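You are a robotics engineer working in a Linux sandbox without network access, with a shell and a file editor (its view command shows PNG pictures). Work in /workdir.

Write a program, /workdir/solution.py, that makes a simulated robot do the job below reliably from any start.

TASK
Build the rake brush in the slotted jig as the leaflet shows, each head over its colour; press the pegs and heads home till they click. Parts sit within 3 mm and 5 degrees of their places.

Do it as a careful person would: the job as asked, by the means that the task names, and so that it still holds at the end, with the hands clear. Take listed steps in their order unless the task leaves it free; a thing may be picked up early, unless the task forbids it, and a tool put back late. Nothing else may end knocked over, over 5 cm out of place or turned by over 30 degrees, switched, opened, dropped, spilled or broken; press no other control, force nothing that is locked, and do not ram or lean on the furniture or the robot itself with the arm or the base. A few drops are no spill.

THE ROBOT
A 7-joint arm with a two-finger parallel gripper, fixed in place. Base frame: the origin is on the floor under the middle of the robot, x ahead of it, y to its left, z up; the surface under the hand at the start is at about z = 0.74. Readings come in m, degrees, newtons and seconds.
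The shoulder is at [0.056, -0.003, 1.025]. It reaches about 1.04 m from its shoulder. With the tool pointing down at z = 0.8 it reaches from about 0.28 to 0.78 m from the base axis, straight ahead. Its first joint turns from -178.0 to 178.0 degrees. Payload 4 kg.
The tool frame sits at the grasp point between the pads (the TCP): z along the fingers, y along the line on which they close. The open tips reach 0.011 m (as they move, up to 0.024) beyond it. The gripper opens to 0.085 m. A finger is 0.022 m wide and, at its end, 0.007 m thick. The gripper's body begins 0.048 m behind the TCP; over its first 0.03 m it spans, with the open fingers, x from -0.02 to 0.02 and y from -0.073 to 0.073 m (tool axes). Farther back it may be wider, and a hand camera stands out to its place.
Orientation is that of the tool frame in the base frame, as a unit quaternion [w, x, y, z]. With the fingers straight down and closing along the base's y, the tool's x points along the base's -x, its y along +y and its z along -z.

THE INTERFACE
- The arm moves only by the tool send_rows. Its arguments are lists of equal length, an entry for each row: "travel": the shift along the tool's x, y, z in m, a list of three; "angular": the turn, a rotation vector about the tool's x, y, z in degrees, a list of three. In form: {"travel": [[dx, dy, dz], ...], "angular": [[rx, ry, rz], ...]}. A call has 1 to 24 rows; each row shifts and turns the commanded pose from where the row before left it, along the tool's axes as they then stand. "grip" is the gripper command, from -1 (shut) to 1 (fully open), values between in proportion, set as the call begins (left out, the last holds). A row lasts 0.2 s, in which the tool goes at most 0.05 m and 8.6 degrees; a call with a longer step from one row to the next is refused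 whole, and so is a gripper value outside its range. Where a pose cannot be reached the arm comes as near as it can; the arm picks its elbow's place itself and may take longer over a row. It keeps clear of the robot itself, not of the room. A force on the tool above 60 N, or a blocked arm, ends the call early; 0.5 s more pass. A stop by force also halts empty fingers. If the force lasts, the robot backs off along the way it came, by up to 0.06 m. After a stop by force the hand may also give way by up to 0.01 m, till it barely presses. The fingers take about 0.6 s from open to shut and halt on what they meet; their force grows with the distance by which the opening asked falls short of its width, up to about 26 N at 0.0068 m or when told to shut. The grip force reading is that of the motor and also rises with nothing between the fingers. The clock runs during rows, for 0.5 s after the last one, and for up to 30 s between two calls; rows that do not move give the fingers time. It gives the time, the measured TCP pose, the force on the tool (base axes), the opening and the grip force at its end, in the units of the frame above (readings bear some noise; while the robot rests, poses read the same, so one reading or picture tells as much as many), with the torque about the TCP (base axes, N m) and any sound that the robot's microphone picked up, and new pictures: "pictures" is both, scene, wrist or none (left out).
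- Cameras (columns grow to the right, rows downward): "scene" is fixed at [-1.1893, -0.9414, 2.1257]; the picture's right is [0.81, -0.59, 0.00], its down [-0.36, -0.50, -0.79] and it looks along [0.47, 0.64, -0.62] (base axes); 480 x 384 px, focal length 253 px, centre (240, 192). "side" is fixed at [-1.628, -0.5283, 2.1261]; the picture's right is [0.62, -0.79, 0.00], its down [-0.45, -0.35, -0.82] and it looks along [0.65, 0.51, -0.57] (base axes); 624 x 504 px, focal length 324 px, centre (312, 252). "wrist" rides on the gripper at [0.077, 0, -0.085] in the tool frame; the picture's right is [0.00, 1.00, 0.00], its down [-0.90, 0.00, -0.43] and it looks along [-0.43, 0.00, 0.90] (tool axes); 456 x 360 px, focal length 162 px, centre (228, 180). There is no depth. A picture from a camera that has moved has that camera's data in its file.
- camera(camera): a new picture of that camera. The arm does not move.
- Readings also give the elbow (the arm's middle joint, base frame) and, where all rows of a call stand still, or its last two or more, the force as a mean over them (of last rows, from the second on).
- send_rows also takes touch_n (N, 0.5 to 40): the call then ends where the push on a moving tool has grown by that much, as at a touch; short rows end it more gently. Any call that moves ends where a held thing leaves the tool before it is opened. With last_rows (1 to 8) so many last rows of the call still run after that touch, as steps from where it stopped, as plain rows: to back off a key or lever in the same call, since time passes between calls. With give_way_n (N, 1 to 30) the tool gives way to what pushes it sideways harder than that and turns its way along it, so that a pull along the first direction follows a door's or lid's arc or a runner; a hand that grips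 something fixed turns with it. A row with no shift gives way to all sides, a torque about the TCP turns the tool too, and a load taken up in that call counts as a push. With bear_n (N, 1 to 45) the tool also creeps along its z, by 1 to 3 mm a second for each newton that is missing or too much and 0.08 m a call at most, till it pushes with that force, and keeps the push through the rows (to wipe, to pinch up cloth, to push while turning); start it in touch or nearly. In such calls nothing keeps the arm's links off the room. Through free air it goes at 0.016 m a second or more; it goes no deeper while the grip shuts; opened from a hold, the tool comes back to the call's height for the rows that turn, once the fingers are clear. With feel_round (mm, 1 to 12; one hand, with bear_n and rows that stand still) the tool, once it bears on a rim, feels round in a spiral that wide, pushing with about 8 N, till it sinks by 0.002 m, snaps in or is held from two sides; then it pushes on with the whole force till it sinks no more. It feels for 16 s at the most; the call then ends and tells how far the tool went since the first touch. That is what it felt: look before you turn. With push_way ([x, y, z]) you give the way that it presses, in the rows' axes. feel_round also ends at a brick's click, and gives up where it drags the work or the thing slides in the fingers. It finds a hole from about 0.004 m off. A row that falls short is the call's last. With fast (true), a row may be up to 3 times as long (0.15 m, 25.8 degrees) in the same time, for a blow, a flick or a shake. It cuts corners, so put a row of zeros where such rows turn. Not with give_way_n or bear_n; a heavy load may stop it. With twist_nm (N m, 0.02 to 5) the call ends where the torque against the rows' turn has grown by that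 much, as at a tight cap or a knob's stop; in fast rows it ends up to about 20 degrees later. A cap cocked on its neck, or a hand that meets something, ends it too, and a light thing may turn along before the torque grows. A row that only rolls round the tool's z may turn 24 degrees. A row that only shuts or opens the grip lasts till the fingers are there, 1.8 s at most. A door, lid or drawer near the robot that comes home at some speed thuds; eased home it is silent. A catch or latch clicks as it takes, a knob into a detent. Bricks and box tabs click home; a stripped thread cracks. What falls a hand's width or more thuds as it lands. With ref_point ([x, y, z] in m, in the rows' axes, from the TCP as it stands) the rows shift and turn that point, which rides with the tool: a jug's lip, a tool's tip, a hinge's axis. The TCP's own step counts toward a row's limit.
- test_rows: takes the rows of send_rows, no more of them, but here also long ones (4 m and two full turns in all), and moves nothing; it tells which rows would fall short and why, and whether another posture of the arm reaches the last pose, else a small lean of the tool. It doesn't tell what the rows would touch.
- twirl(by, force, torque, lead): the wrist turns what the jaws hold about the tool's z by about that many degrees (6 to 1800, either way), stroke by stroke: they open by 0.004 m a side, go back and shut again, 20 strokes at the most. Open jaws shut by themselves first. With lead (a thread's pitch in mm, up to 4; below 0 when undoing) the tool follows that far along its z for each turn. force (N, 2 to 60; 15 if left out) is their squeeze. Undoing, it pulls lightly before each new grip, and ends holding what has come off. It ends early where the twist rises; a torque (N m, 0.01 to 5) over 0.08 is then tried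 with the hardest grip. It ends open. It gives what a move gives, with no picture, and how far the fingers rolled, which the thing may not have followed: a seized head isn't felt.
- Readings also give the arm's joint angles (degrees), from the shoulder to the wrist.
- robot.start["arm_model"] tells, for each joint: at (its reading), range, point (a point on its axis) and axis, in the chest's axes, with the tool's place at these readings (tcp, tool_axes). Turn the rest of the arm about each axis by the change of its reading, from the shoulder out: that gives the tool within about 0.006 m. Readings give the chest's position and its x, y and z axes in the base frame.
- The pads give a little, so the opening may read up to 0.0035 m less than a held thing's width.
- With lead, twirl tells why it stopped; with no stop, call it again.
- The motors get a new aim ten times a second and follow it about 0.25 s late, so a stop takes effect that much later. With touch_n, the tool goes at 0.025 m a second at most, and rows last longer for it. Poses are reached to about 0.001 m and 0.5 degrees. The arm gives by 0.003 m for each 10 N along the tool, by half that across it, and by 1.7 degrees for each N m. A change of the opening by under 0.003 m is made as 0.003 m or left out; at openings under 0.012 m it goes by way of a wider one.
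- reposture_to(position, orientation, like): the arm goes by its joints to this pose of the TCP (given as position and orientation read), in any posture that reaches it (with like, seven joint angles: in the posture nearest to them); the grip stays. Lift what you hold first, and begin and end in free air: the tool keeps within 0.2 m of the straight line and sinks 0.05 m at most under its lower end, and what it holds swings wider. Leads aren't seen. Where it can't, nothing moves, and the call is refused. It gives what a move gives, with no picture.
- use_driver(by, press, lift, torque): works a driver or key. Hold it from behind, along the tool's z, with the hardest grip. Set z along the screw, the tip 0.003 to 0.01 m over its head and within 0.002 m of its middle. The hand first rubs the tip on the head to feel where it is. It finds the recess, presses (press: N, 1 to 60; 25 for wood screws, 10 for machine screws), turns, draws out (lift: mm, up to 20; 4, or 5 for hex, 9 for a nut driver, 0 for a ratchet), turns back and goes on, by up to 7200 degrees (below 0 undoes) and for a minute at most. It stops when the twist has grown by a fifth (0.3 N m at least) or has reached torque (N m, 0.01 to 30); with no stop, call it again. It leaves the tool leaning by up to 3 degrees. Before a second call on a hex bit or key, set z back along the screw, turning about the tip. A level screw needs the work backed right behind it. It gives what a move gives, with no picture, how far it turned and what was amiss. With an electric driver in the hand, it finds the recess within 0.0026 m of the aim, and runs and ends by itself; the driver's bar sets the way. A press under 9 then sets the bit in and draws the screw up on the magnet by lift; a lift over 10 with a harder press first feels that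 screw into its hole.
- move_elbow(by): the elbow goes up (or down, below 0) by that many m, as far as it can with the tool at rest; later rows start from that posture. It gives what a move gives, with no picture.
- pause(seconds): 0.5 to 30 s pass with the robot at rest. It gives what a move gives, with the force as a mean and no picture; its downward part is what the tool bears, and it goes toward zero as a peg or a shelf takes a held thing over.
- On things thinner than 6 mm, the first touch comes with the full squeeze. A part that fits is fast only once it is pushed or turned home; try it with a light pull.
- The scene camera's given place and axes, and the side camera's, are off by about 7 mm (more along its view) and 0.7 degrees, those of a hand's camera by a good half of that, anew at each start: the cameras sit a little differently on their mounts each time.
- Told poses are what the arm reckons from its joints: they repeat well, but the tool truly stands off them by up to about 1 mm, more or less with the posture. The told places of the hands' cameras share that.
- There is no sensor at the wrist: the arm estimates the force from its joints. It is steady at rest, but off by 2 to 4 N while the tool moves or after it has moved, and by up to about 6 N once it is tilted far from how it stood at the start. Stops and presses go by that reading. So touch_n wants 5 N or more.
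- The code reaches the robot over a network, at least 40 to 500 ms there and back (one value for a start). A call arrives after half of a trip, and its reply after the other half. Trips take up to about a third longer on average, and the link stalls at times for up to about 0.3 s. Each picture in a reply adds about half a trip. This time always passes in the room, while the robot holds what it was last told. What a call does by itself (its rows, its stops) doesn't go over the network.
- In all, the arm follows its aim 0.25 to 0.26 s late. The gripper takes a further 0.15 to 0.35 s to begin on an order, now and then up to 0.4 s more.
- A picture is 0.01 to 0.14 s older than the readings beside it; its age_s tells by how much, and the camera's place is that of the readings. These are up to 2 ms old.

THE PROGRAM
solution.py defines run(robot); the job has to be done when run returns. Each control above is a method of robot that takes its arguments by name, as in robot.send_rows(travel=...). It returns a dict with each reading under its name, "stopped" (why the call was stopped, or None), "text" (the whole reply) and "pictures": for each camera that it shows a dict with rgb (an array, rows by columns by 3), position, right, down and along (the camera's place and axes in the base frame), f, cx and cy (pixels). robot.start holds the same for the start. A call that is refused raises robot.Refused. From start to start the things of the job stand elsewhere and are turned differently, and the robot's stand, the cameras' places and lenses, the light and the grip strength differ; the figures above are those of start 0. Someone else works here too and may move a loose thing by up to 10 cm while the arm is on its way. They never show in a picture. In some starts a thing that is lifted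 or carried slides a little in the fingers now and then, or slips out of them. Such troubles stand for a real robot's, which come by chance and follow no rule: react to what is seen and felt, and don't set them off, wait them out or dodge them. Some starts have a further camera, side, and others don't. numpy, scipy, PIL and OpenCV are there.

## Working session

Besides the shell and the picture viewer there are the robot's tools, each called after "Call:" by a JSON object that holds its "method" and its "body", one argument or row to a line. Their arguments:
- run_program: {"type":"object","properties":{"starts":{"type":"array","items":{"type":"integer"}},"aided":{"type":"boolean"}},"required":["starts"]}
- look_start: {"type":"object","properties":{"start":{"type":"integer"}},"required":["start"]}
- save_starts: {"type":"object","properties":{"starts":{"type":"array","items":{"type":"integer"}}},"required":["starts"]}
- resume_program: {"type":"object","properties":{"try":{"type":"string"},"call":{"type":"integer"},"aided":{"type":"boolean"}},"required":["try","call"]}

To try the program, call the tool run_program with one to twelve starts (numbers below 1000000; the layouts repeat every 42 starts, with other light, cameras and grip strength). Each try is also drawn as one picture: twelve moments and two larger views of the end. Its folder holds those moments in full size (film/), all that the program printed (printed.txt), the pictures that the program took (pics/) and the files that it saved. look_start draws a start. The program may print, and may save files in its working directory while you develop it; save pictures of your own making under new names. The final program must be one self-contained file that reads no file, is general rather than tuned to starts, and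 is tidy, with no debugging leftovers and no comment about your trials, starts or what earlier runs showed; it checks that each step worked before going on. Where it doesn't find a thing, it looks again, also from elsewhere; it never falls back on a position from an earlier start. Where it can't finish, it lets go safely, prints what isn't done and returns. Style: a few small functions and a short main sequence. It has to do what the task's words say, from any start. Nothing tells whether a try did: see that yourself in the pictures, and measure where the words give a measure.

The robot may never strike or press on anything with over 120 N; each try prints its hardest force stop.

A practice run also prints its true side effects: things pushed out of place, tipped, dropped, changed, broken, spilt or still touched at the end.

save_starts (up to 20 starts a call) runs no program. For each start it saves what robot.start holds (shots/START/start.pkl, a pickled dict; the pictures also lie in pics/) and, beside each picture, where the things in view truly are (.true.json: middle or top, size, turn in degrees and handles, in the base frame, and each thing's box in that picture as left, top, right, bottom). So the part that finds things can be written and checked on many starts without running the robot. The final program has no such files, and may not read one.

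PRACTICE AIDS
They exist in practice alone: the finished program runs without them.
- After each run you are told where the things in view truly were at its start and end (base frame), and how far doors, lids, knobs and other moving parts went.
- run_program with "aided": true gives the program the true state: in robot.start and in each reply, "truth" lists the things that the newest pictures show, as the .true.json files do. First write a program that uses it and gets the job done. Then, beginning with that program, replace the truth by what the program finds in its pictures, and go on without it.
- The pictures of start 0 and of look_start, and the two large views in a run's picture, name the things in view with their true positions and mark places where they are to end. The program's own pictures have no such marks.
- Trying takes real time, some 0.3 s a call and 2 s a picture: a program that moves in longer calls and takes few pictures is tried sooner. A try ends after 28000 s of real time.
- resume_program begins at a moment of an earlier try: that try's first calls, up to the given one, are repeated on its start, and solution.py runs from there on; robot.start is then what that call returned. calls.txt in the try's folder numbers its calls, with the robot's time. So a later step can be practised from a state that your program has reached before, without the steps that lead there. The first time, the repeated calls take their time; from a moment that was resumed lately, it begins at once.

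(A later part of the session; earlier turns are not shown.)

```bash
cd /workdir/dev/src; cat 40_bench.py 45_parts.py
```

```text
# ---------------------------------------------------------------- pictures, and the bench in them

class Picture:
    """A picture of the hand camera."""

    def __init__(self, shot, opening, q):
        axes = np.array([shot["right"], shot["down"], shot["along"]]).T
        self.told = self.camera = pose(Rotation.from_matrix(axes).as_matrix(), shot["position"])
        self.focal, self.centre = shot["f"], np.array([shot["cx"], shot["cy"]]) - 0.5
        self.rgb = cv2.GaussianBlur(shot["rgb"].astype("f4"), (0, 0), 0.6)
        self.opening, self.q = opening, q
        self.open_view = self.past_the_hand()

    def project(self, points, camera=None):
        local = apply(inv(self.camera if camera is None else camera), points)
        return self.focal * local[..., :2] / np.maximum(local[..., 2:], 1e-3) + self.centre

    def past_the_hand(self):
        """1 where neither the hand nor the picture's rim is in the way."""
        mask = np.zeros(self.rgb.shape[:2], "u1")
        mask[3:-3, 3:-3] = 1
        y, z = self.opening / 2, tip_reach(self.opening)
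        links = [box("hand", (0, s * (y + 0.028), z - 0.075), (0.016, 0.016, 0.03)) for s in (1, -1)]
        for s in finger_solids(self.opening) + links + [box("hand", (0, 0, -0.075), (0.03, 0.07, 0.012))]:
            pixels = np.clip(self.project(corners(s._replace(half=s.half + 0.003)), CAMERA_MOUNT), -3000, 3000)
            cv2.fillConvexPoly(mask, cv2.convexHull(pixels.round().astype("i4")), 0)
        return mask.astype("f4")


def sample(image, pixels):
    """The image's values at these places, 0 outside it."""
    places = np.clip(pixels, -9, 9999).reshape(len(pixels), -1, 2).astype("f4")
    values = cv2.remap(image, places[..., 0], places[..., 1], cv2.INTER_LINEAR)
    return values.reshape(pixels.shape[:-1] + image.shape[2:])


def correlate(image, template):
    """Correlation with the template's middle laid on each pixel."""
    return cv2.filter2D(image.astype("f4"), -1, template.astype("f4"), borderType=cv2.BORDER_CONSTANT)


def guess_bench(pictures, table_height):
    """Matches the warm colours of racks, tapes and floor; gives the match's worth and the bench's pose."""
    step = 0.006
    ground = grid(np.arange(-0.3, 1.3, step), np.arange(-1.2, 1.2, step), [table_height + 0.01])[:, :, 0]
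    warmth, count = 0, 0
    for picture in pictures:
        red, _, blue = np.moveaxis(picture.rgb + 5, 2, 0)
        pixels = picture.project(ground, picture.told)
        warmth += sample((red - blue) / (red + blue) * picture.open_view, pixels)
        count += sample(picture.open_view, pixels)
    seen = count > 0.9
    warmth = warmth * seen / np.maximum(count, 0.9)
    around = grid(*[np.arange(-70, 71) * step] * 2, [0])[:, :, 0]
    best = (-1, None)
    for yaw in range(-90, 91, 3):
        spots = around @ turn(Z, yaw)
        window = (np.abs(spots[..., 0] + 0.07) < 0.18) & (np.abs(spots[..., 1]) < 0.36)
        warm = np.any([distance(spots, s) < 1e-6 for s in [CANE_RACK, PIN_RACK] + TAPES], 0)
        warm = ((warm | (spots[..., 0] < TABLE_EDGE)) + 0.5 * (distance(spots, JIG) < 1e-6)) * window
        n, a, b = correlate(seen, window) + 1, correlate(warmth, window), correlate(seen, warm)
        spread = (np.maximum(correlate(warmth ** 2, window) - a * a / n, 1)
                  * np.maximum(correlate(seen, warm ** 2) - b * b / n, 1))
        match = (correlate(warmth, warm) - a * b / n) * np.sqrt(n / window.sum() / spread)
        if match.max() > best[0]:
            best = (match.max(), pose(turn(Z, yaw), ground.reshape(-1, 3)[match.argmax()] - 0.01 * Z))
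    return best


def outline(chain, count):
    """Points along a chain of corners, each paired with one a little farther on."""
    start, way = np.array(chain)[:-1, None], np.diff(chain, axis=0)[:, None]
    points = start + way * np.linspace(0.08, 0.92, count)[:, None]
    return np.stack([points, points + 1e-4 * unit(way)], 2).reshape(-1, 2, 3)


def top_outline(solid, count):
    """The top's rim, run round with the inside on the left."""
    signs = np.array([(-1, -1, 1), (1, -1, 1), (1, 1, 1), (-1, 1, 1), (-1, -1, 1)])
    return outline(apply(solid.pose, signs * solid.half), count)


def nearest_edges(picture, pairs, polarity, reach):
    """Looks across each outline point for an edge (polarity 1: brighter on the left; 0: either way)."""
    along = unit(pairs[:, 1] - pairs[:, 0])
    across = along[:, ::-1] * (1, -1)
    offsets = np.arange(-reach - 1, reach + 1.01, 0.25)
    line = pairs[:, :1] + offsets[:, None] * across[:, None]
    profile = np.mean([sample(picture.rgb, line + k * along[:, None]) for k in (-0.7, 0, 0.7)], 0)
    change, offsets = profile[:, 4:] - profile[:, :-4], offsets[2:-2]
    slope = norm(change, axis=2) * (change[..., 0] * polarity[:, None] >= 0)
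    slope = cv2.GaussianBlur(slope, (7, 1), 1.5)
    peak = (slope[:, 1:-1] >= slope[:, 2:]) & (slope[:, 1:-1] >= slope[:, :-2])
    i = np.argmax(peak * (slope * np.exp(-0.5 * (offsets / reach) ** 2))[:, 1:-1], 1) + 1
    a, b, c = (slope[np.arange(len(i)), i + k] for k in (-1, 0, 1))
    offset = offsets[i] + 0.25 * np.clip(0.5 * (a - c) / np.minimum(a - 2 * b + c, -1e-6), -1, 1)
    return pairs[:, 0] + offset[:, None] * across, across, (b > 4) & peak.any(1)


def fit_edges(pictures, project, polarity, spread, reaches, always=0):
    """Fits values x, expected within their spread, so that the outline project(x) lies on edges.

    The last points, as many as "always", count even where the hand is. Gives x and the share that fits.
    """
    x = np.zeros(len(spread))
    for reach in reaches:
        found, weights = [], []
        for picture, pairs in zip(pictures, project(x)):
            found.append(nearest_edges(picture, pairs, polarity, reach))
            weights.append(1.0 * (sample(picture.open_view, pairs[:, 0]) > 0.99))
            weights[-1][len(pairs) - always:] = 0.1
        places, across, sharp = (np.concatenate(f) for f in zip(*found))
        weights = np.concatenate(weights)

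        def misses(values):
            return np.sum((np.concatenate(project(values))[:, 0] - places) * across, 1)

        miss = misses(x)
        J = np.stack([(misses(x + 1e-5 * e) - miss) / 1e-5 for e in np.eye(len(x))], 1)
        step = np.zeros(len(x))
        for scale in max(0.3, reach / 4) * np.array([2] * 3 + [1] * 7):
            w = 2 * weights * sharp / (1 + ((miss + J @ step) / scale) ** 2) ** 2
            step = -np.linalg.solve(J.T @ (w[:, None] * J) + np.diag(spread ** -2.0), J.T @ (w * miss) + x / spread ** 2)
        x = x + step
    return x, np.sum(weights * sharp * (np.abs(miss + J @ step) < 0.7)) / max(weights.sum(), 1)


def calibrate(pictures, arm):
    """The bench's pose, the camera's true seat and the joints' offsets from edges of bench and pads, and their fit."""
    slot = box("walnut", (0, 0, 0.023), (0.0114, 0.0135, 0.023))
    shapes = [(top_outline(JIG, 10), 0), (top_outline(slot, 4), -1), (top_outline(CANE_RACK, 12), 1),
              (top_outline(PIN_RACK, 12), 1)]
    shapes += [(top_outline(tape, 12).reshape(4, 12, 2, 3)[::2].reshape(-1, 2, 3), 1) for tape in TAPES]
    points = np.vstack([s for s, _ in shapes])
    y, z = FULL_OPENING / 2, tip_reach(FULL_OPENING)
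    pads = np.vstack([outline([(0.011, a, z - 0.008), (0.011, a, z - 0.0376), (0.011, b, z - 0.0376),
                               (0.011, b, z - 0.008)], 5)
                      for a, b in ((y + 0.0015, y + 0.0069), (-y - 0.0069, -y - 0.0015))])
    polarity = np.concatenate([[sign] * len(s) for s, sign in shapes] + [[1] * len(pads)])

    def project(x):
        world, seat = apply(nudged(x[:6]), points), nudged(x[6:12])
        frames = arm.kinematics.errors(np.array([p.q for p in pictures]), x[12:]) @ arm.base
        return [np.vstack([p.project(world, frame @ p.told @ seat), p.project(pads, CAMERA_MOUNT @ seat)])
                for p, frame in zip(pictures, frames)]

    spread = np.array([0.02, 0.02, 1e-5, 1e-5, 1e-5, 0.05] + [0.006, 0.006, 0.012, 0.01, 0.01, 0.01] + [0.002] * 7)
    x, share = fit_edges(pictures, project, polarity, spread, (8, 6, 4, 3, 2, 1.5, 1.5), len(pads))
    return inv(arm.base) @ nudged(x[:6]), nudged(x[6:12]), x[12:], share


def find_leaflet(pictures, near, aside):
    """The pose of the leaflet's foot near a guess, from the clean steps of colour across its lower and side edges."""
    card = outline([(0.05, 0.21, 0.092)] + [(0, y, 0.005) for y in np.linspace(0.21, -0.21, 5)] + [(0.05, -0.21, 0.092)], 8)
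    inward = np.cross(turn(Y, -60) @ Z, unit(card[:, 1] - card[:, 0]))
    yaw, x, y = grid(np.arange(-5, 6) * 1.5, np.arange(-10, 11) * 0.003, np.arange(-aside, aside, 0.004)).reshape(-1, 3).T
    guesses = near @ pose(turn(Z, yaw), np.c_[x, y, 0 * x])
    lines = [(card[:, 0] + depth * inward) @ guesses[:, :3, :3].transpose(0, 2, 1) + guesses[:, None, :3, 3]
             for depth in (0.008, 0.004, -0.004, -0.008)]
    contrast = 0
    for picture in pictures:
        shade = np.where(picture.open_view[..., None], np.log(picture.rgb + 10), np.nan)
        steps = norm(np.diff([sample(shade, picture.project(line)) for line in lines], axis=0), axis=-1)
        contrast += np.nansum(np.clip(steps[1] - steps[0] - steps[2], 0, 0.3), 1)
    return guesses[contrast.argmax()]

# ---------------------------------------------------------------- finding the parts

# Log brightness, warmth and greenness relative to the mat; spreads of brightness, along and across the hue.
STUFFS = {
    "mat": (-0.05, 0.005, 0, 0.16, 0.022, 0.01), "tape": (0.38, 0.33, 0.09, 0.1, 0.08, 0.022),
    "walnut": (-0.25, 0.44, -0.01, 0.35, 0.1, 0.022), "beech": (0.2, 0.47, 0.07, 0.22, 0.08, 0.016),
    "cherry": (-0.15, 0.66, 0, 0.4, 0.14, 0.025), "cane": (-0.3, 0.62, 0.17, 0.28, 0.15, 0.035),
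    "peg": (-0.42, 0.35, -0.01, 0.24, 0.11, 0.016), "twine": (-0.28, 0.55, 0.12, 0.3, 0.14, 0.022),
    "flax": (-0.14, 0.8, 0.255, 0.27, 0.24, 0.026), "pine": (-0.4, 1.0, -0.05, 0.26, 0.27, 0.05),
    "rush": (-0.58, 0.17, 0.32, 0.28, 0.13, 0.032), "heather": (-0.87, 0.14, -0.02, 0.32, 0.07, 0.016),
    "hemp": (0.2, 0.115, 0.025, 0.27, 0.045, 0.01)}
STUFF_NUMBER = {name: i for i, name in enumerate([*STUFFS, "other"])}
TO_SHADES = np.array([[1 / 3, 1, -0.5], [1 / 3, 0, 1], [1 / 3, -1, -0.5]], "f4")


def blur(image, sigma):
    return cv2.GaussianBlur(image.astype("f4"), (0, 0), sigma)


def likelihood(shade, stuff):
    light, warm, green, *spread = STUFFS[stuff]
    a, b = unit(np.array([warm, green]))
    off = (shade - np.float32([light, warm, green])) @ np.float32(np.array([[1, 0, 0], [0, a, -b], [0, b, a]]) / spread)
    fall = 1 / (1 + np.einsum("...i,...i", off, off) / 7)
    return fall ** 5 / np.float32(np.prod(spread))


class View:
    """A picture, or a cut from it, in colours relative to the mat's."""

    def __init__(self, camera, focal, centre, shade, open_view):
        self.camera, self.focal, self.centre, self.shade, self.open_view = camera, focal, centre, shade, open_view
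        pixels = grid(*map(range, open_view.shape))[..., ::-1]
        self.rays = np.float32(np.dstack([(pixels - centre) / focal, np.ones(open_view.shape)]) @ camera[:3, :3].T)
        self.empty = np.full(open_view.shape, 9, "f4"), np.full(open_view.shape, STUFF_NUMBER["other"], "u1")

    project = Picture.project

    def render(self, solids, onto=None):
        """For each pixel, the depth at which it meets these solids and the number of the stuff there."""
        depth, stuff = (layer.copy() for layer in onto or self.empty)
        for solid in solids:
            seen_at = self.project(corners(solid))
            (u0, v0), (u1, v1) = np.clip([seen_at.min(0), seen_at.max(0) + 2], 0, 9999).astype(int)
            window = np.s_[v0:v1, u0:u1]
            if depth[window].size:
                met = hit(self.camera[:3, 3], self.rays[window], solid)
                stuff[window][met < depth[window]] = STUFF_NUMBER[solid.stuff]
                depth[window] = np.minimum(depth[window], met)
        return depth, stuff

    def cut(self, point, size, pixels=128):
        """The square round a point, about that many metres wide."""
        zoom = pixels / size * apply(inv(self.camera), point)[2] / self.focal
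        shift = pixels / 2 - zoom * self.project(point)
        warp = np.c_[zoom * np.eye(2), shift]
        return View(self.camera, zoom * self.focal, zoom * self.centre + shift,
                    *(cv2.warpAffine(image, warp, (pixels, pixels)) for image in (self.shade, self.open_view)))

    def evidence(self, kind, behind):
        """For each stuff of a kind, how far each pixel speaks for it (1) or against it (-1)."""
        if not hasattr(self, "likely"):
            self.likely = {stuff: likelihood(self.shade, stuff) for stuff in STUFFS}
        near = {stuff: cv2.dilate(np.uint8(behind == i), np.ones((5, 5))) for stuff, i in STUFF_NUMBER.items()}
        expected = sum(near[stuff] * self.likely[stuff] for stuff in STUFFS) + 0.5
        anything = sum(self.likely.values())
        usable = (self.open_view > 0.99) & (behind != STUFF_NUMBER["other"])
        own = {s.stuff for s in kind.solids}
        expected += sum(3 * likelihood(4 * self.shade, stuff) for stuff in own)  # rims, half mixed with the mat
        mine = sum(self.likely[stuff] for stuff in own)
        foreign = 0.15 * (anything - mine)
        return {stuff: usable * (self.likely[stuff] - expected - 0.5 * foreign) / (mine + expected + foreign)
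                for stuff in own}


def view_of(picture, fixed):
    view = View(picture.camera, picture.focal, picture.centre, np.log(picture.rgb + 8) @ TO_SHADES, picture.open_view)
    view.fixed = view.render(fixed)
    small, mat = view.shade[::4, ::4], ((view.fixed[1] == STUFF_NUMBER["mat"]) & (view.open_view > 0))[::4, ::4]
    level = np.median(small[mat], 0) if mat.any() else small.mean((0, 1))
    for _ in range(3):
        weight = (mat * np.exp(-np.sum(((small - level) / (0.4, 0.12, 0.06)) ** 2, -1)))[..., None] + 1e-9
        mean = np.sum(weight * small, (0, 1)) / weight.sum()
        level = (blur(weight * small, 8) + 1e-3 * mean) / (blur(weight, 8)[..., None] + 1e-3)
    view.shade = view.shade - cv2.resize(np.float32(level), view.shade.shape[1::-1])
    light, warm, green = np.moveaxis(view.shade, 2, 0)
    glare = (picture.rgb.max(-1) > 235) & (light > 0.1) & (warm < 0.1) & (green < 0.045)
    view.shade[glare, 1:] = STUFFS["hemp"][1:3]
    view.open_view = view.open_view * ~(glare & (blur(view.fixed[1] == STUFF_NUMBER["tape"], 1) > 0.1))
    return view


def middle_of(kind, where):
    return apply(where, kind.length / 2 * Z)


def lying(kind, x=0.0, y=0.0, yaw=0.0):
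    """The pose of a part that lies flat on the mat with its middle at (x, y)."""
    R = np.eye(3) if kind is YOKE else turn(Y, 90)
    height = -min(corners(s)[:, 2].min() for s in placed(pose(R), kind.solids))
    return pose(turn(Z, yaw), (x, y, height)) @ pose(R, -kind.length / 2 * R[:, 2] * (1, 1, 0))


def propped(kind, where):
    return middle_of(kind, where)[2] > middle_of(kind, lying(kind))[2] + 0.002


def likely_places(kind, views, others, count, near=None):
    """The flat poses that match best in a map of the mat, drawn from all the views."""
    step, flat = 0.002, lying(kind)
    height = middle_of(kind, flat)[2]
    ground = grid(np.arange(-0.27, 0.3, step), np.arange(-0.46, 0.46, step), [height])[:, :, 0]
    if near is not None:
        ground = grid(*[np.arange(-0.11, 0.11, step)] * 2, [height])[:, :, 0] + near * (1, 1, 0)
    ground[..., 2] += floor_under(ground)
    maps, total = {s.stuff: 0 for s in kind.solids}, 10
    for view in views:
        depth, behind = view.render(others, view.fixed)
        pixels, sight = view.project(ground), ground - view.camera[:3, 3]
        weight = (sample(view.open_view * (behind != STUFF_NUMBER["other"]), pixels) * sight[..., 2] ** 6 / np.sum(sight ** 2, -1) ** 5
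                  * (sample(depth, pixels) > sight @ view.camera[:3, 2] - 0.012))
        total += weight
        for stuff, evidence in view.evidence(kind, behind).items():
            maps[stuff] += weight * sample(evidence, pixels)
    around, yaws = grid(*[np.arange(-45, 46) * step] * 2, [height])[:, :, 0], np.arange(0, 360, 10)
    match = np.zeros((len(yaws),) + ground.shape[:2], "f4")
    for layer, yaw in zip(match, yaws):
        for stuff in maps:
            solids = [s for s in placed(lying(kind, yaw=yaw), kind.solids) if s.stuff == stuff]
            shape = np.any([distance(around, s) < 0 for s in solids], 0)
            layer += correlate(maps[stuff] / total, shape) / np.sqrt(shape.sum())
    places = []
    for _ in range(count):
        k, i, j = np.unravel_index(match.argmax(), match.shape)
        places.append(raised(lying(kind, *ground[i, j, :2], yaws[k]), ground[i, j, 2] - height))
        match[np.cos(np.radians(yaws - yaws[k])) > 0.7, max(i - 8, 0):i + 9, max(j - 8, 0):j + 9] = -1e9
    return places


def align(kind, where, cuts, freedom):
    """Shifts and turns a pose till the part's outline fits in the cuts; gives it with the fit's worth."""
    middle, stiffness = pose(p=middle_of(kind, where)), np.array(freedom) ** -2.0
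    x = np.zeros(6)
    for sigma in (5, 4, 3, 2, 2, 1.5, 1.2, 1.2):
        H, g, votes = np.diag(stiffness), -stiffness * x, {s.stuff: [] for s in kind.solids}
        solids = placed(middle @ nudged(x) @ inv(middle) @ where, kind.solids)
        for cut, ground, evidence in cuts:
            depth, stuff = cut.render(solids)
            inside, shown = depth < 9, (depth < ground + 0.004) | (depth == 9)
            depth = blur(depth * inside, sigma) / (blur(inside, sigma) + 1e-6)
            for name, speaks in evidence.items():
                mask, sure = stuff == STUFF_NUMBER[name], np.abs(speaks) * shown
                votes[name] += [speaks[mask & (sure > 0)]]
                dv, du = np.gradient(blur(mask, sigma))
                rim = np.hypot(du, dv) > 0.03 / sigma
                slope = np.c_[du[rim], dv[rim]] @ cut.camera[:3, :2].T
                slope -= np.sum(slope * cut.rays[rim], 1, keepdims=True) * cut.camera[:3, 2]
                slope *= -cut.focal / np.maximum(depth[rim, None], 0.02)
                lever = cut.camera[:3, 3] + cut.rays[rim] * depth[rim, None] - middle[:3, 3] - x[:3]
                J = np.c_[slope, np.cross(lever, slope)]
                H += J.T @ (J * blur(sure, sigma)[rim, None])
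                g += J.T @ blur(sure * ((speaks > 0) * 1.0 - mask), sigma)[rim]
        x = x + np.linalg.solve(H, g)
    worth = np.mean([sum(map(np.sum, v)) / (sum(map(len, v)) + 100) for v in votes.values()])
    return middle @ nudged(x) @ inv(middle) @ where, worth


def cuts_round(kind, where, views, known):
    """For the nearest views: a cut round the part, the depth of what is known there, and the evidence."""
    middle, cuts = middle_of(kind, where), []
    size = 2 * max(norm(corners(s) - middle, axis=1).max() for s in placed(where, kind.solids)) + 0.035
    for view in sorted(views, key=lambda v: norm(v.camera[:3, 3] - middle)):
        ahead = apply(inv(view.camera), middle)[2] > 0.04
        if len(cuts) < 5 and ahead and sample(blur(view.open_view, 4), view.project(middle[None]))[0] > 0.3:
            cut = view.cut(middle, size)
            ground, behind = cut.render(known)
            cuts.append((cut, ground, cut.evidence(kind, behind)))
    return cuts


def fit_lying(kind, guess, views, known):
    """The pose and the fit's worth; a part lies flat unless it is clearly seen propped up on something."""
    cuts, sliding = cuts_round(kind, guess, views, known), (0.05, 0.05, 1e-6, 1e-5, 1e-5, 0.5)
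    ahead = guess[:3, 0 if kind is YOKE else 2]
    middle, yaw = middle_of(kind, guess), np.degrees(np.arctan2(ahead[1], ahead[0]))
    guesses = [raised(lying(kind, *middle[:2], yaw + about), floor)
               for about in ((0, 180) if kind is CANE else (0,)) for floor in {0, floor_under(middle)}]
    flat, worth = max((align(kind, guess, cuts, sliding) for guess in guesses), key=lambda fit: fit[1])
    rocking = 0.5 if kind is PEG or kind in HEADS else 0.05
    free, free_worth = align(kind, flat, cuts, (0.05, 0.05, 0.01, rocking, rocking, 0.5))
    gaps = clearance(np.array([flat, free]), balls_in(kind.solids), known)
    leaning = propped(kind, free) and abs(middle_of(kind, free)[2] - middle_of(kind, flat)[2]) > 0.003
    if leaning and (free_worth > worth + 0.03 or gaps[0] < -0.003):
        return free, free_worth + 30 * min(gaps[1] + 0.005, 0)
    if kind is PEG and free[2, 2] > 0.1:
        flat, worth = align(kind, flat @ PEG_ON_ITS_TIP, cuts, sliding)
    return flat, worth + 30 * min(gaps[0] + 0.005, 0)


def fit_standing(kind, where, views, known):
    """How well a part that stands in a known place fits the views."""
    return align(kind, where, cuts_round(kind, where, views, known), (1e-3, 1e-3, 1e-6, 1e-5, 1e-5, 1e-5))[1]


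def find(kind, views, fixed, others, near=None):
    """The pose of the best match for this kind among the views, and its worth."""
    fits = []
    for place in likely_places(kind, views, others, 3, near):
        fits.append(fit_lying(kind, place, views, fixed + others))
        if fits[-1][1] > 0.45:
            break
    return max(fits, key=lambda fit: fit[1])
```

```bash
cd /workdir/dev/src; cat 50_plan.py 55_look.py
```

```text
# ---------------------------------------------------------------- choosing grasps

class Part:
    """A part of the brush, with its pose as last known (None: not found) and the pose meant for it."""

    def __init__(self, kind, place=0.0, rack=None):
        self.kind, self.home = kind, pose(p=(0, place, kind.home))
        self.pose = self.rack = rack
        self.racked, self.mounted, self.seated = rack is not None, False, False
        self.attempts, self.parked = 0, False

    def solids(self):
        return [] if self.pose is None else placed(self.pose, self.kind.solids)


# A hold is the part's pose in the tool frame once the fingers have shut; a gape is their opening before that.
Grasps = namedtuple("Grasps", "tools holds costs width")
Plan = namedtuple("Plan", "cost width gape hold pick pick_posture goal put_posture")
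HOVER, LOOSE = 0.035, 0.009


def length_of(part):
    """The level direction in which a lying part is longest."""
    return unit(part.pose[:3, 1 if part.kind in (STOCK, YOKE) else 2] * (1, 1, 0))


def spins(kind, step):
    """The turns about its own axis after which a part looks the same."""
    return pose(turn(Z, np.arange(0, 360, 180 if kind in (STOCK, YOKE) else step)))


def tools_at(R, middle, bite, width):
    """Tool poses whose tips reach by "bite" beyond a middle, as far as the mat lets them; and that bite."""
    overhang = 0.011 * np.abs(R[:, 2, 0]) + (width / 2 + 0.011) * np.abs(R[:, 2, 1]) + 0.0018
    deepest = (middle[:, 2] - floor_under(middle) - overhang) / np.maximum(-R[:, 2, 2], 0.1)
    bite = np.minimum(bite, deepest - 0.3 * (0.012 - bite))
    return pose(R, middle + (bite - tip_reach(width))[:, None] * R[:, :, 2]), bite


def side_grasps(kind, where, least_bite=-1):
    """Grasps across a part's length."""
    low, high = kind.grippable
    frames = where @ spins(kind, 15) @ (pose(np.array([Z, X, Y]).T, 0.0085 * Z) if kind is YOKE else np.eye(4))
    places = np.linspace(low, high, 1 + int((high - low) / (0.0149 if kind is YOKE else 0.0029)))
    frame, place, lean, bite, side = grid(range(len(frames)), places, np.arange(0, 151, 7.5), (0.012, 0.007, 0.002),
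                                          (0, 180)).reshape(-1, 5).T
    frames = frames[frame.astype(int)]
    R = frames[:, :3, :3] @ turn(Y, lean) @ DOWN @ turn(Z, side)
    tools, bite = tools_at(R, frames[:, :3, 3] + place[:, None] * frames[:, :3, 2], bite, kind.width)
    along, lean = np.arange(low, high, 0.001), np.radians(lean)[:, None]
    across, behind = (along - place[:, None]) * np.sin(lean), (along - place[:, None]) * np.cos(lean) + bite[:, None]
    on_pad = (np.abs(across) < 0.0105) & (behind > 0.0005) & (behind < 0.035)
    contact = on_pad.sum(1)
    lever = np.abs((on_pad * along).sum(1) / np.maximum(contact, 1) - kind.balance)
    shallow = np.maximum(0.006 - (behind * on_pad).max(1), 0)
    costs = 0.06 * np.maximum(20 - contact, 0) + 25 * lever + 200 * shallow + 2 * np.abs(R[:, 2, 1]) + 0.8 * (1 + R[:, 2, 2])
    usable = (R[:, 2, 2] < -0.4) & (contact > 6) & (bite > least_bite)
    return Grasps(tools[usable], inv(tools[usable]) @ where, costs[usable], kind.width)


def end_grasps(kind, where):
    """Grasps from end to end, for a round part that lies too close to something for one across it."""
    spin, aside, bite, side = grid(np.arange(0, 360, 7.5), np.arange(-3, 4) * 0.003, (0.012, 0.005), (0, 180)).reshape(-1, 4).T
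    R = where[:3, :3] @ turn(Z, spin) @ turn(X, 90) @ turn(Z, side)
    tools, bite = tools_at(R, middle_of(kind, where) + aside[:, None] * R[:, :, 0], bite, kind.length)
    costs = 2.5 + 80 * np.abs(aside) - 60 * bite + 1 + R[:, 2, 2]
    usable = (R[:, 2, 2] < -0.6) & (bite > 0.001) & (kind not in (STOCK, YOKE))
    return Grasps(tools[usable], inv(tools[usable]) @ where, costs[usable], kind.length)


def askew(grasps, count=8000):
    """Some of these grasps made askew and off centre, leaving it to the fingers to draw the part straight."""
    chosen = RANDOM.permutation(np.resize(np.arange(len(grasps.costs)), count * bool(len(grasps.costs))))
    skew, off = RANDOM.uniform(-1, 1, (2, len(chosen)))
    tips = grasps.tools[chosen] @ pose(p=tip_reach(grasps.width) * Z)
    tools = (pose(turn(Z, 30 * skew) @ tips[:, :3, :3], tips[:, :3, 3])
             @ pose(p=np.outer(0.006 * off, Y) - tip_reach(grasps.width) * Z))
    return Grasps(tools, grasps.holds[chosen], grasps.costs[chosen] + 0.5 + 2 * skew ** 2 + 0.5 * off ** 2, grasps.width)


def rough_grasps(kind, where):
    """All the grasps that will do for moving a part to a better spot."""
    grasps = [side_grasps(kind._replace(grippable=(0.001, 0.065)) if kind is CANE else kind, where), end_grasps(kind, where)]
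    if kind is PEG:
        shank = side_grasps(kind._replace(width=0.0055, grippable=(0.001, 0.024)), where, least_bite=0.002)
        grasps.append(shank._replace(costs=shank.costs + 1.5))
    return grasps + [askew(g) for g in grasps if kind not in (STOCK, YOKE)]


def above_the_mat(solids):
    return [s for s in solids if s.stuff not in ("mat", "tape")]


def tightness(stacks, balls, solids):
    """A cost for passing close to things at any of these stacks of poses; infinite for no room."""
    gaps = np.full(len(stacks[0]), 0.005)
    for poses in stacks:
        free = gaps > 0.0006
        if free.any():
            gaps[free] = np.minimum(gaps[free], clearance(poses[free], balls, solids, 0.005))
    return np.where(gaps > 0.0006, 4 * np.exp(-np.abs(gaps) / 0.001), np.inf)


def room_for(tools, opening, solids, own=()):
    """The tightness for the hand at these poses and above them; "own" are the solids between the fingers."""
    balls, things = hand_balls(opening), above_the_mat(solids)
    cost = np.where(clearance(tools, balls, [MAT], 0.004) > 0.0006, 0, np.inf)
    for heights, obstacles in (((0, 0.015, 0.04, 0.08, 0.13), things), ((0, 0.006, 0.015), own)):
        free = np.isfinite(cost)
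        cost[free] += tightness([raised(tools[free], h) for h in heights], balls, obstacles)
    return cost


def plan_move(arm, own, grasps, goals, solids, limit):
    """The best way, under that limit of cost, to take a part with the solids "own" to one of the goals; or None."""
    steep = -grasps.holds[:, 2, :3] @ goals[:, 2, :3].T
    stretch = arm.kinematics.stretch(raised(grasps.tools, HOVER / 2))
    costs = np.where(steep > 0.35, (grasps.costs + stretch)[:, None] + 1.5 * (1 - steep), np.inf)
    gapes = np.clip(grasps.width + np.array([0.017, 0.026, 0.011, 0.006]), 0.0125, FULL_OPENING)
    order = np.argsort(costs.min(1))
    best = None
    for batch in np.array_split(order, 1 + len(order) // 200):
        if not len(batch) or costs[batch[0]].min() + 0.8 > limit:
            break
        shut = room_for(grasps.tools[batch], grasps.width, solids)
        tight = np.maximum([room_for(grasps.tools[batch], gape, solids, own) for gape in gapes], shut)
        cost = costs[batch] + tight.min(0)[:, None]
        i, j = np.nonzero(cost < limit)
        puts = goals[j] @ inv(grasps.holds[batch[i]])
        tight_put = np.maximum(room_for(puts, grasps.width, solids), room_for(puts, grasps.width + LOOSE, solids))
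        cost = cost[i, j] + tight_put + arm.kinematics.stretch(puts)
        chosen = [k for k in np.argsort(cost)[:30] if cost[k] < limit]
        if not chosen:
            continue
        gape, i, j = gapes[tight.argmin(0)[i[chosen]]], batch[i[chosen]], j[chosen]
        q_pick, pick_strain = arm.kinematics.postures(raised(grasps.tools[i], HOVER / 2), arm.q)
        q_put, put_strain = arm.kinematics.postures(raised(puts[chosen], HOVER / 2), q_pick, calm=0.5)
        cost = cost[chosen] + pick_strain + put_strain
        k = cost.argmin()
        if cost[k] < limit:
            limit = cost[k]
            best = Plan(limit, grasps.width, gape[k], grasps.holds[i[k]], grasps.tools[i[k]], q_pick[k], goals[j[k]], q_put[k])
    return best


def plan_mounting(arm, part, where, solids, limit):
    kind = part.kind
    goals = raised(part.home, kind.release - kind.home) @ spins(kind, 30 if kind is PEG else 90)
    return plan_move(arm, placed(where, kind.solids), side_grasps(kind, where), goals, solids, limit)


def free_spots(arm, part, solids):
    """Free spots on the mat from which the part can well be mounted, the best first."""
    kind = part.kind
    spots = np.array([lying(kind, *spot) for spot in
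                      grid((-0.15, -0.12, -0.09), np.arange(-0.27, 0.28, 0.03), (0, 90, 270)).reshape(-1, 3)])
    gaps = clearance(spots, balls_in(kind.solids), above_the_mat(solids), 0.04)
    middles = np.array([middle_of(kind, spot) for spot in spots])
    appeal = (100 * gaps - 2 * norm(middles - middle_of(kind, part.pose), axis=1) - 2 * np.abs(middles[:, 1])
              - 10 * np.abs(middles[:, 0] + 0.12))
    for limit in (4.5, 7):
        for i in np.argsort(-appeal)[:12]:
            if gaps[i] > 0.01 and plan_mounting(arm, part, spots[i], solids, limit):
                yield spots[i]


def plan_parking(arm, part, solids, later=()):
    """A move to a free spot from which the part can well be mounted, also once the "later" solids stand."""
    best = None
    for spot in islice(free_spots(arm, part, [*solids, *later]), 1):
        for grasps in rough_grasps(part.kind, part.pose):
            goals = raised(spot, 0.0005) @ spins(part.kind, 15)
            best = plan_move(arm, part.solids(), grasps, goals, solids, best.cost if best else 14) or best
    return best


def pushed(middle, contacts, slides):
    """The motions of a part after each quarter of the way, as it follows points on it that are pushed along."""
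    motions, step = [pose(p=0 * slides)], slides / 4
    for k in range(4):
        point = contacts + k * step
        lever = (point - motions[-1][:, :3] @ [*middle, 1]) * (1, 1, 0)
        twist = np.cross(lever, step) / (0.07 ** 2 + np.sum(lever ** 2, 1, keepdims=True))
        motions.append(pose(Rotation.from_rotvec(twist).as_matrix(), point + step) @ pose(p=-point) @ motions[-1])
    return motions[1:]


def remoteness(arm, part, motions):
    """How much too far out the wrist would be, for a hand that leans along the part after these motions."""
    wrists = middle_of(part.kind, part.pose) + np.outer(np.linspace(-0.25, 0.25, 9), length_of(part))
    reach = wrists @ motions[:, :2, :3].transpose(0, 2, 1) + motions[:, None, :2, 3] - arm.kinematics.points[1, :2]
    return np.maximum(norm(reach, axis=2).min(1) - 0.67, 0)


def rate_shoves(arm, part, solids, heading, length, aside, gap, lean_x, lean_y, spin):
    """For these strokes of the shut fingers: their first poses, their shifts, their costs and which have room."""
    things, hand = above_the_mat(solids), hand_balls(0)
    balls, middle = balls_in(part.solids()), middle_of(part.kind, part.pose)
    ways, across, lean = turn(Z, heading) @ X, turn(Z, heading) @ Y, np.c_[lean_x, lean_y, 0 * spin]
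    offsets = aside * (0.055 if part.kind is YOKE else 0.008)
    in_line = np.abs((balls[:, :3] - middle) @ across.T - offsets) < balls[:, 3:] + 0.009
    behind = np.max(np.where(in_line, (middle - balls[:, :3]) @ ways.T + balls[:, 3:], -1), 0)
    contacts = middle - behind[:, None] * ways + offsets[:, None] * across
    starts, strokes = contacts - gap[:, None] * ways, (length + gap - 0.008)[:, None] * ways
    tools, _ = tools_at(Rotation.from_rotvec(np.radians(lean)).as_matrix() @ turn(Z, spin) @ DOWN, starts, 0.012, 0)
    way_in = [tools @ pose(p=-back * Z) for back in (0, 0.02, 0.05, 0.08)]
    way_on = [shifted(tools, share * strokes) for share in (0.25, 0.5, 0.75, 1)]
    motions = pushed(middle, contacts, 0.9 * length[:, None] * ways)
    ends = motions[-1][:, :3] @ [*middle, 1]
    room = [clearance(raised(motion, 0.002), balls, things, 0.04) for motion in motions]
    gaps = [clearance(poses, hand, things, 0.002) for poses in way_in + way_on]
    gaps += [clearance(tools, hand, [MAT] + part.solids()) + 0.001, middle[2] - floor_under(starts),
             np.min(room, 0) + 0.005, ends[:, 0] - TABLE_EDGE - 0.05, behind + 0.1]
    gaps += [arm.kinematics.spare(poses) - 0.014 for poses in (tools, way_on[-1])]
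    lack = np.maximum(0.002 - np.array(gaps), 0)
    gain = 60 * room[-1] + 25 * length + 20 * np.minimum(norm(ends, axis=1), 0.22) - ways[:, 0]
    glancing = np.abs((ways @ length_of(part)) * (across @ length_of(part)))
    costs = (100 * remoteness(arm, part, motions[-1]) - gain + np.abs(aside) + 12 * glancing ** 2 + 50 * gap
             + norm(lean, axis=1) / 60 + 400 * (lack.max(0) + lack.mean(0)))
    return tools, strokes, costs, lack.max(0) < 0.0014


def plan_shove(arm, part, solids):
    """The shut fingers' first pose, its posture and the level stroke that push a part into the open; or None."""
    low, high = np.array([(-180, 0.025, -1, 0.008, -55, -55, -180), (540, 0.12, 1, 0.03, 55, 55, 540)])
    guesses, found = RANDOM.uniform(low, high, (2500, 7)), []
    for spread in (0.07, 0.06, 0.05, 0.04, 0.03, 0.02, 0.01):
        tools, strokes, costs, free = rate_shoves(arm, part, solids, *guesses.T)
        found += [(tools, strokes, np.where(free, costs, np.inf))]
        best = guesses[np.argsort(costs)[:60]]
        scatter = RANDOM.normal(0, spread, (12, 60, 7)) * (300, 0.4, 5, 0.06, 200, 200, 400)
        guesses = np.vstack([best, np.clip(best + scatter, low, high).reshape(-1, 7)])
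    tools, strokes, costs = map(np.concatenate, zip(*found))
    best = arm.kinematics.cheapest(tools, costs, arm.q)
    return best and (tools[best[0]], best[1], strokes[best[0]])


def plan_nudge(bench, part):
    """Like a shove, but it moves the leaflet back a little from a part at its foot, as far as is harmless."""
    foot, middle = bench.leaflet, apply(inv(bench.leaflet), middle_of(part.kind, part.pose))
    length = min(0.025, 0.035 - norm((foot - bench.first_leaflet)[:3, 3]))
    if length < 0.008 or middle[0] < -0.04 or abs(middle[1]) > 0.22:
        return None
    y, lean, spin = grid(np.arange(-0.19, 0.2, 0.02), (-10, 0, 10, 20), range(0, 360, 30)).reshape(-1, 3).T
    tools = foot @ pose(turn(Y, lean) @ turn(Z, spin) @ DOWN, np.outer(y, Y) + (-0.002, 0, 0.024)) @ pose(p=-tip_reach(0) * Z)
    stroke = (length + 0.004) * foot[:3, 0]
    costs = 15 * np.abs(y - 0.7 * middle[1]) + room_for(tools, 0, bench.solids())
    costs += room_for(shifted(tools, stroke), 0, FIXED + bench.others() + placed(shifted(foot, stroke), LEAFLET))
    best = bench.arm.kinematics.cheapest(tools, costs, bench.arm.q)
    return best and (tools[best[0]], best[1], stroke)


# ---------------------------------------------------------------- looking

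class Bench:
    """The robot at its bench, with what is known of the things there."""

    def __init__(self, robot):
        self.arm, self.eye = Arm(robot), np.eye(4)
        self.fixed, self.parts, self.held = [], [], None
        self.leaflet = self.first_leaflet = None

    def set_leaflet(self, foot):
        self.leaflet, self.fixed = foot, FIXED + placed(foot, LEAFLET)

    def loose(self):
        return [part for part in self.parts if not part.mounted and not part.racked]

    def others(self, but=None):
        return [solid for part in self.parts if part is not but for solid in part.solids()]

    def solids(self, but=None):
        return self.fixed + self.others(but)

    def picture(self):
        picture = Picture(self.arm.rest(1, pictures="wrist")["pictures"]["wrist"], self.arm.opening, self.arm.q)
        picture.camera = self.arm.frame(picture.q) @ picture.told @ self.eye
        return picture

    def views(self, pictures):
        return [view_of(picture, self.fixed) for picture in pictures]

    def go(self, goals, costs):
        """Travels to the cheapest of these tool poses that has room and is within reach."""
        room = clearance(goals, self.arm.balls(), self.solids()) > 0.015
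        best = self.arm.kinematics.cheapest(goals, np.where(room, costs, np.inf), self.arm.q)
        if not best:
            raise Trouble("no free pose is within reach")
        self.arm.travel(goals[best[0]], best[1], self.solids())

    def look(self, target, away, lean=0 * Z, roll=None, at=None):
        """A picture of the target from about so far away; the hand leans by the rotation vector "lean" (degrees)."""
        slant, side, spin, farther = choices((0, 12, 25, 40, 55), range(0, 360, 45), range(0, 360, 30), (1, 1.25, 1.6))
        R = turn(lean, norm(lean)) @ turn(Z, side) @ turn(Y, slant) @ turn(Z, spin - side) @ DOWN
        cameras = target - (away * farther)[:, None] * R[:, :, 2]
        costs = slant / 15 + 2 * farther + np.where((slant == 0) & (side > 0), np.inf, 0)
        if roll is not None:
            costs += 2 - 2 * np.cos(np.radians(spin - roll))
        if at is not None:
            costs += 3 * np.any([hit(target, cameras - target, solid) < 1 for solid in self.solids(at)], 0)
        self.go(pose(R, cameras - R @ CAMERA_MOUNT[:3, 3]), costs)
        return self.picture()


def spot_bench(bench, overviews, heading):
    """Adds a look over the table from high up; gives the bench's rough pose if racks, tapes and jig stand out."""
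    bench.arm.rebase(np.eye(4))
    bench.fixed = [box("other", (0.8, 0, TABLE_HEIGHT), (0.6, 1.5, 0.15))]
    bench.go(pose(turn(Z, heading)) @ pose(turn(Y, -20) @ turn(Z, [180]) @ DOWN, (0.6, 0, TABLE_HEIGHT + 0.38)), 0)
    overviews.append(bench.picture())
    worth, place = guess_bench(overviews, TABLE_HEIGHT)
    if worth < 0.5:
        raise Trouble("the jig isn't in sight")
    return place


def scan(bench, away=0.27):
    """Pictures of the whole mat."""
    loose = box("other", (0, 0, 0.04), (0.25, 0.45, 0.04))
    spots = [(-0.04, y, 0) for y in (0.27, 0.09, -0.09, -0.27)] + [(0.13, y, 0) for y in (-0.27, -0.09, 0.09, 0.27)]
    bench.fixed.append(loose)
    try:
        return [bench.look(np.array(spot), away, -15 * Y, roll=180) for spot in spots]
    finally:
        bench.fixed.pop()


def measure_bench(bench, place, zoom):
    """Fixes the bench frame, the camera's seat and the leaflet's place; gives the pictures taken for it."""
    bench.arm.rebase(place)
    bench.fixed = FIXED + [solid._replace(half=solid.half + (0.02, 0.11, 0)) for solid in placed(pose(p=(0.1, 0, 0)), LEAFLET)]
    pictures = scan(bench, 0.27 / zoom)
    for lean, roll in ((-35 * X - 20 * Y, 180), (8 * X, 270), (35 * X - 20 * Y, 180), (-8 * X, 90)):
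        pictures.append(bench.look(0.046 * Z, 0.2 / zoom, lean, roll))
    pictures.append(bench.look(LABEL.pose[:3, 3], 0.22 / zoom, -42 * Y, roll=90))
    place, bench.eye, offsets, share = calibrate(pictures, bench.arm)
    if share < 0.5:
        raise Trouble("the jig's place couldn't be measured")
    bench.arm.rebase(place, offsets)
    for picture in pictures:
        picture.camera = bench.arm.frame(picture.q) @ picture.told @ bench.eye
    bench.first_leaflet = find_leaflet(pictures, pose(p=0.12 * X), 0.12)
    bench.set_leaflet(bench.first_leaflet)
    return pictures


def read_label(pictures):
    """The kinds of head that the coloured squares on the jig ask for, from right to left."""
    spots = grid([-0.037], np.linspace(-0.005, 0.005, 5), np.linspace(0.025, 0.035, 5)).reshape(-1, 3) + np.outer(ROW, Y)[:, None]
    wanted = np.array([STUFFS[colour][:3] for colour in COLOURS])
    for picture in sorted(pictures, key=lambda p: angle_between(p.camera[:3, 3] - LABEL.pose[:3, 3], -X)):
        shades = np.median(np.log(sample(picture.rgb, picture.project(spots)) + 8) @ TO_SHADES, 1)
        misfit = norm((shades - shades.mean(0))[:, None] - (wanted - wanted.mean(0)), axis=2)
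        squares, heads = linear_sum_assignment(misfit ** 2)
        if misfit[squares, heads].max() < 0.4:
            return [HEADS[i] for i in heads]
    raise Trouble("the colours on the jig couldn't be read")


def survey(bench):
    """Finds the bench and reads its label, from ever new viewpoints if need be; gives pictures and heads."""
    overviews = [bench.picture()]
    for heading, zoom in ((0, 1), (45, 1.1), (-45, 0.9), (85, 1.05), (-85, 0.95), (20, 1), (-20, 1.15)):
        try:
            pictures = measure_bench(bench, spot_bench(bench, overviews, heading), zoom)
            return pictures, read_label(pictures)
        except Trouble as trouble:
            print(f"Looking again: {trouble}.")
    raise Trouble("the jig wasn't found")


def find_parts(bench, pictures):
    """Finds all the parts that lie about, the larger and gaudier ones first."""
    views = bench.views(pictures)
    for part in bench.loose():
        part.racked = part.rack is not None and fit_standing(part.kind, part.rack, views, bench.solids(part)) > -0.15
        part.pose = part.rack if part.racked else None
    for part in sorted(bench.loose(), key=lambda part: (part.kind is PEG, part.kind not in HEADS)):
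        where, worth = find(part.kind, views, bench.fixed, bench.others(part))
        part.pose = where if worth > 0.1 else None


def look_over(bench):
    """Finds the leaflet and the loose parts anew."""
    pictures = scan(bench)
    bench.set_leaflet(find_leaflet(pictures, shifted(bench.leaflet, 0.009 * X), 0.02))
    find_parts(bench, pictures)


def look_closely(bench, part):
    """Two pictures of a lying part, from either side of its length."""
    middle = middle_of(part.kind, part.pose)
    return bench.views([bench.look(middle, 0.16, side * 18 * length_of(part), at=part) for side in (1, -1)])


def locate(bench, part):
    """Measures where a part lies now; searches near by, then all over, if it isn't where it was."""
    kind = part.kind
    for away in (0.27, 0.22, 0.3, 0.25):
        if part.pose is None:
            part.pose, _ = find(kind, bench.views(scan(bench, away)), bench.fixed, bench.others(part))
        views = look_closely(bench, part)
        where, worth = fit_lying(kind, part.pose, views, bench.solids(part))
        if worth < 0.45:
            near_by = find(kind, views, bench.fixed, bench.others(part), middle_of(kind, where))
            where, worth = max((where, worth), near_by, key=lambda fit: fit[1])
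        moved = norm(middle_of(kind, where) - middle_of(kind, part.pose))
        part.pose = where if worth > 0.25 else None
        if worth > 0.25 and moved < 0.03:
            return
    raise Lost(f"the {kind.name} wasn't found")
```

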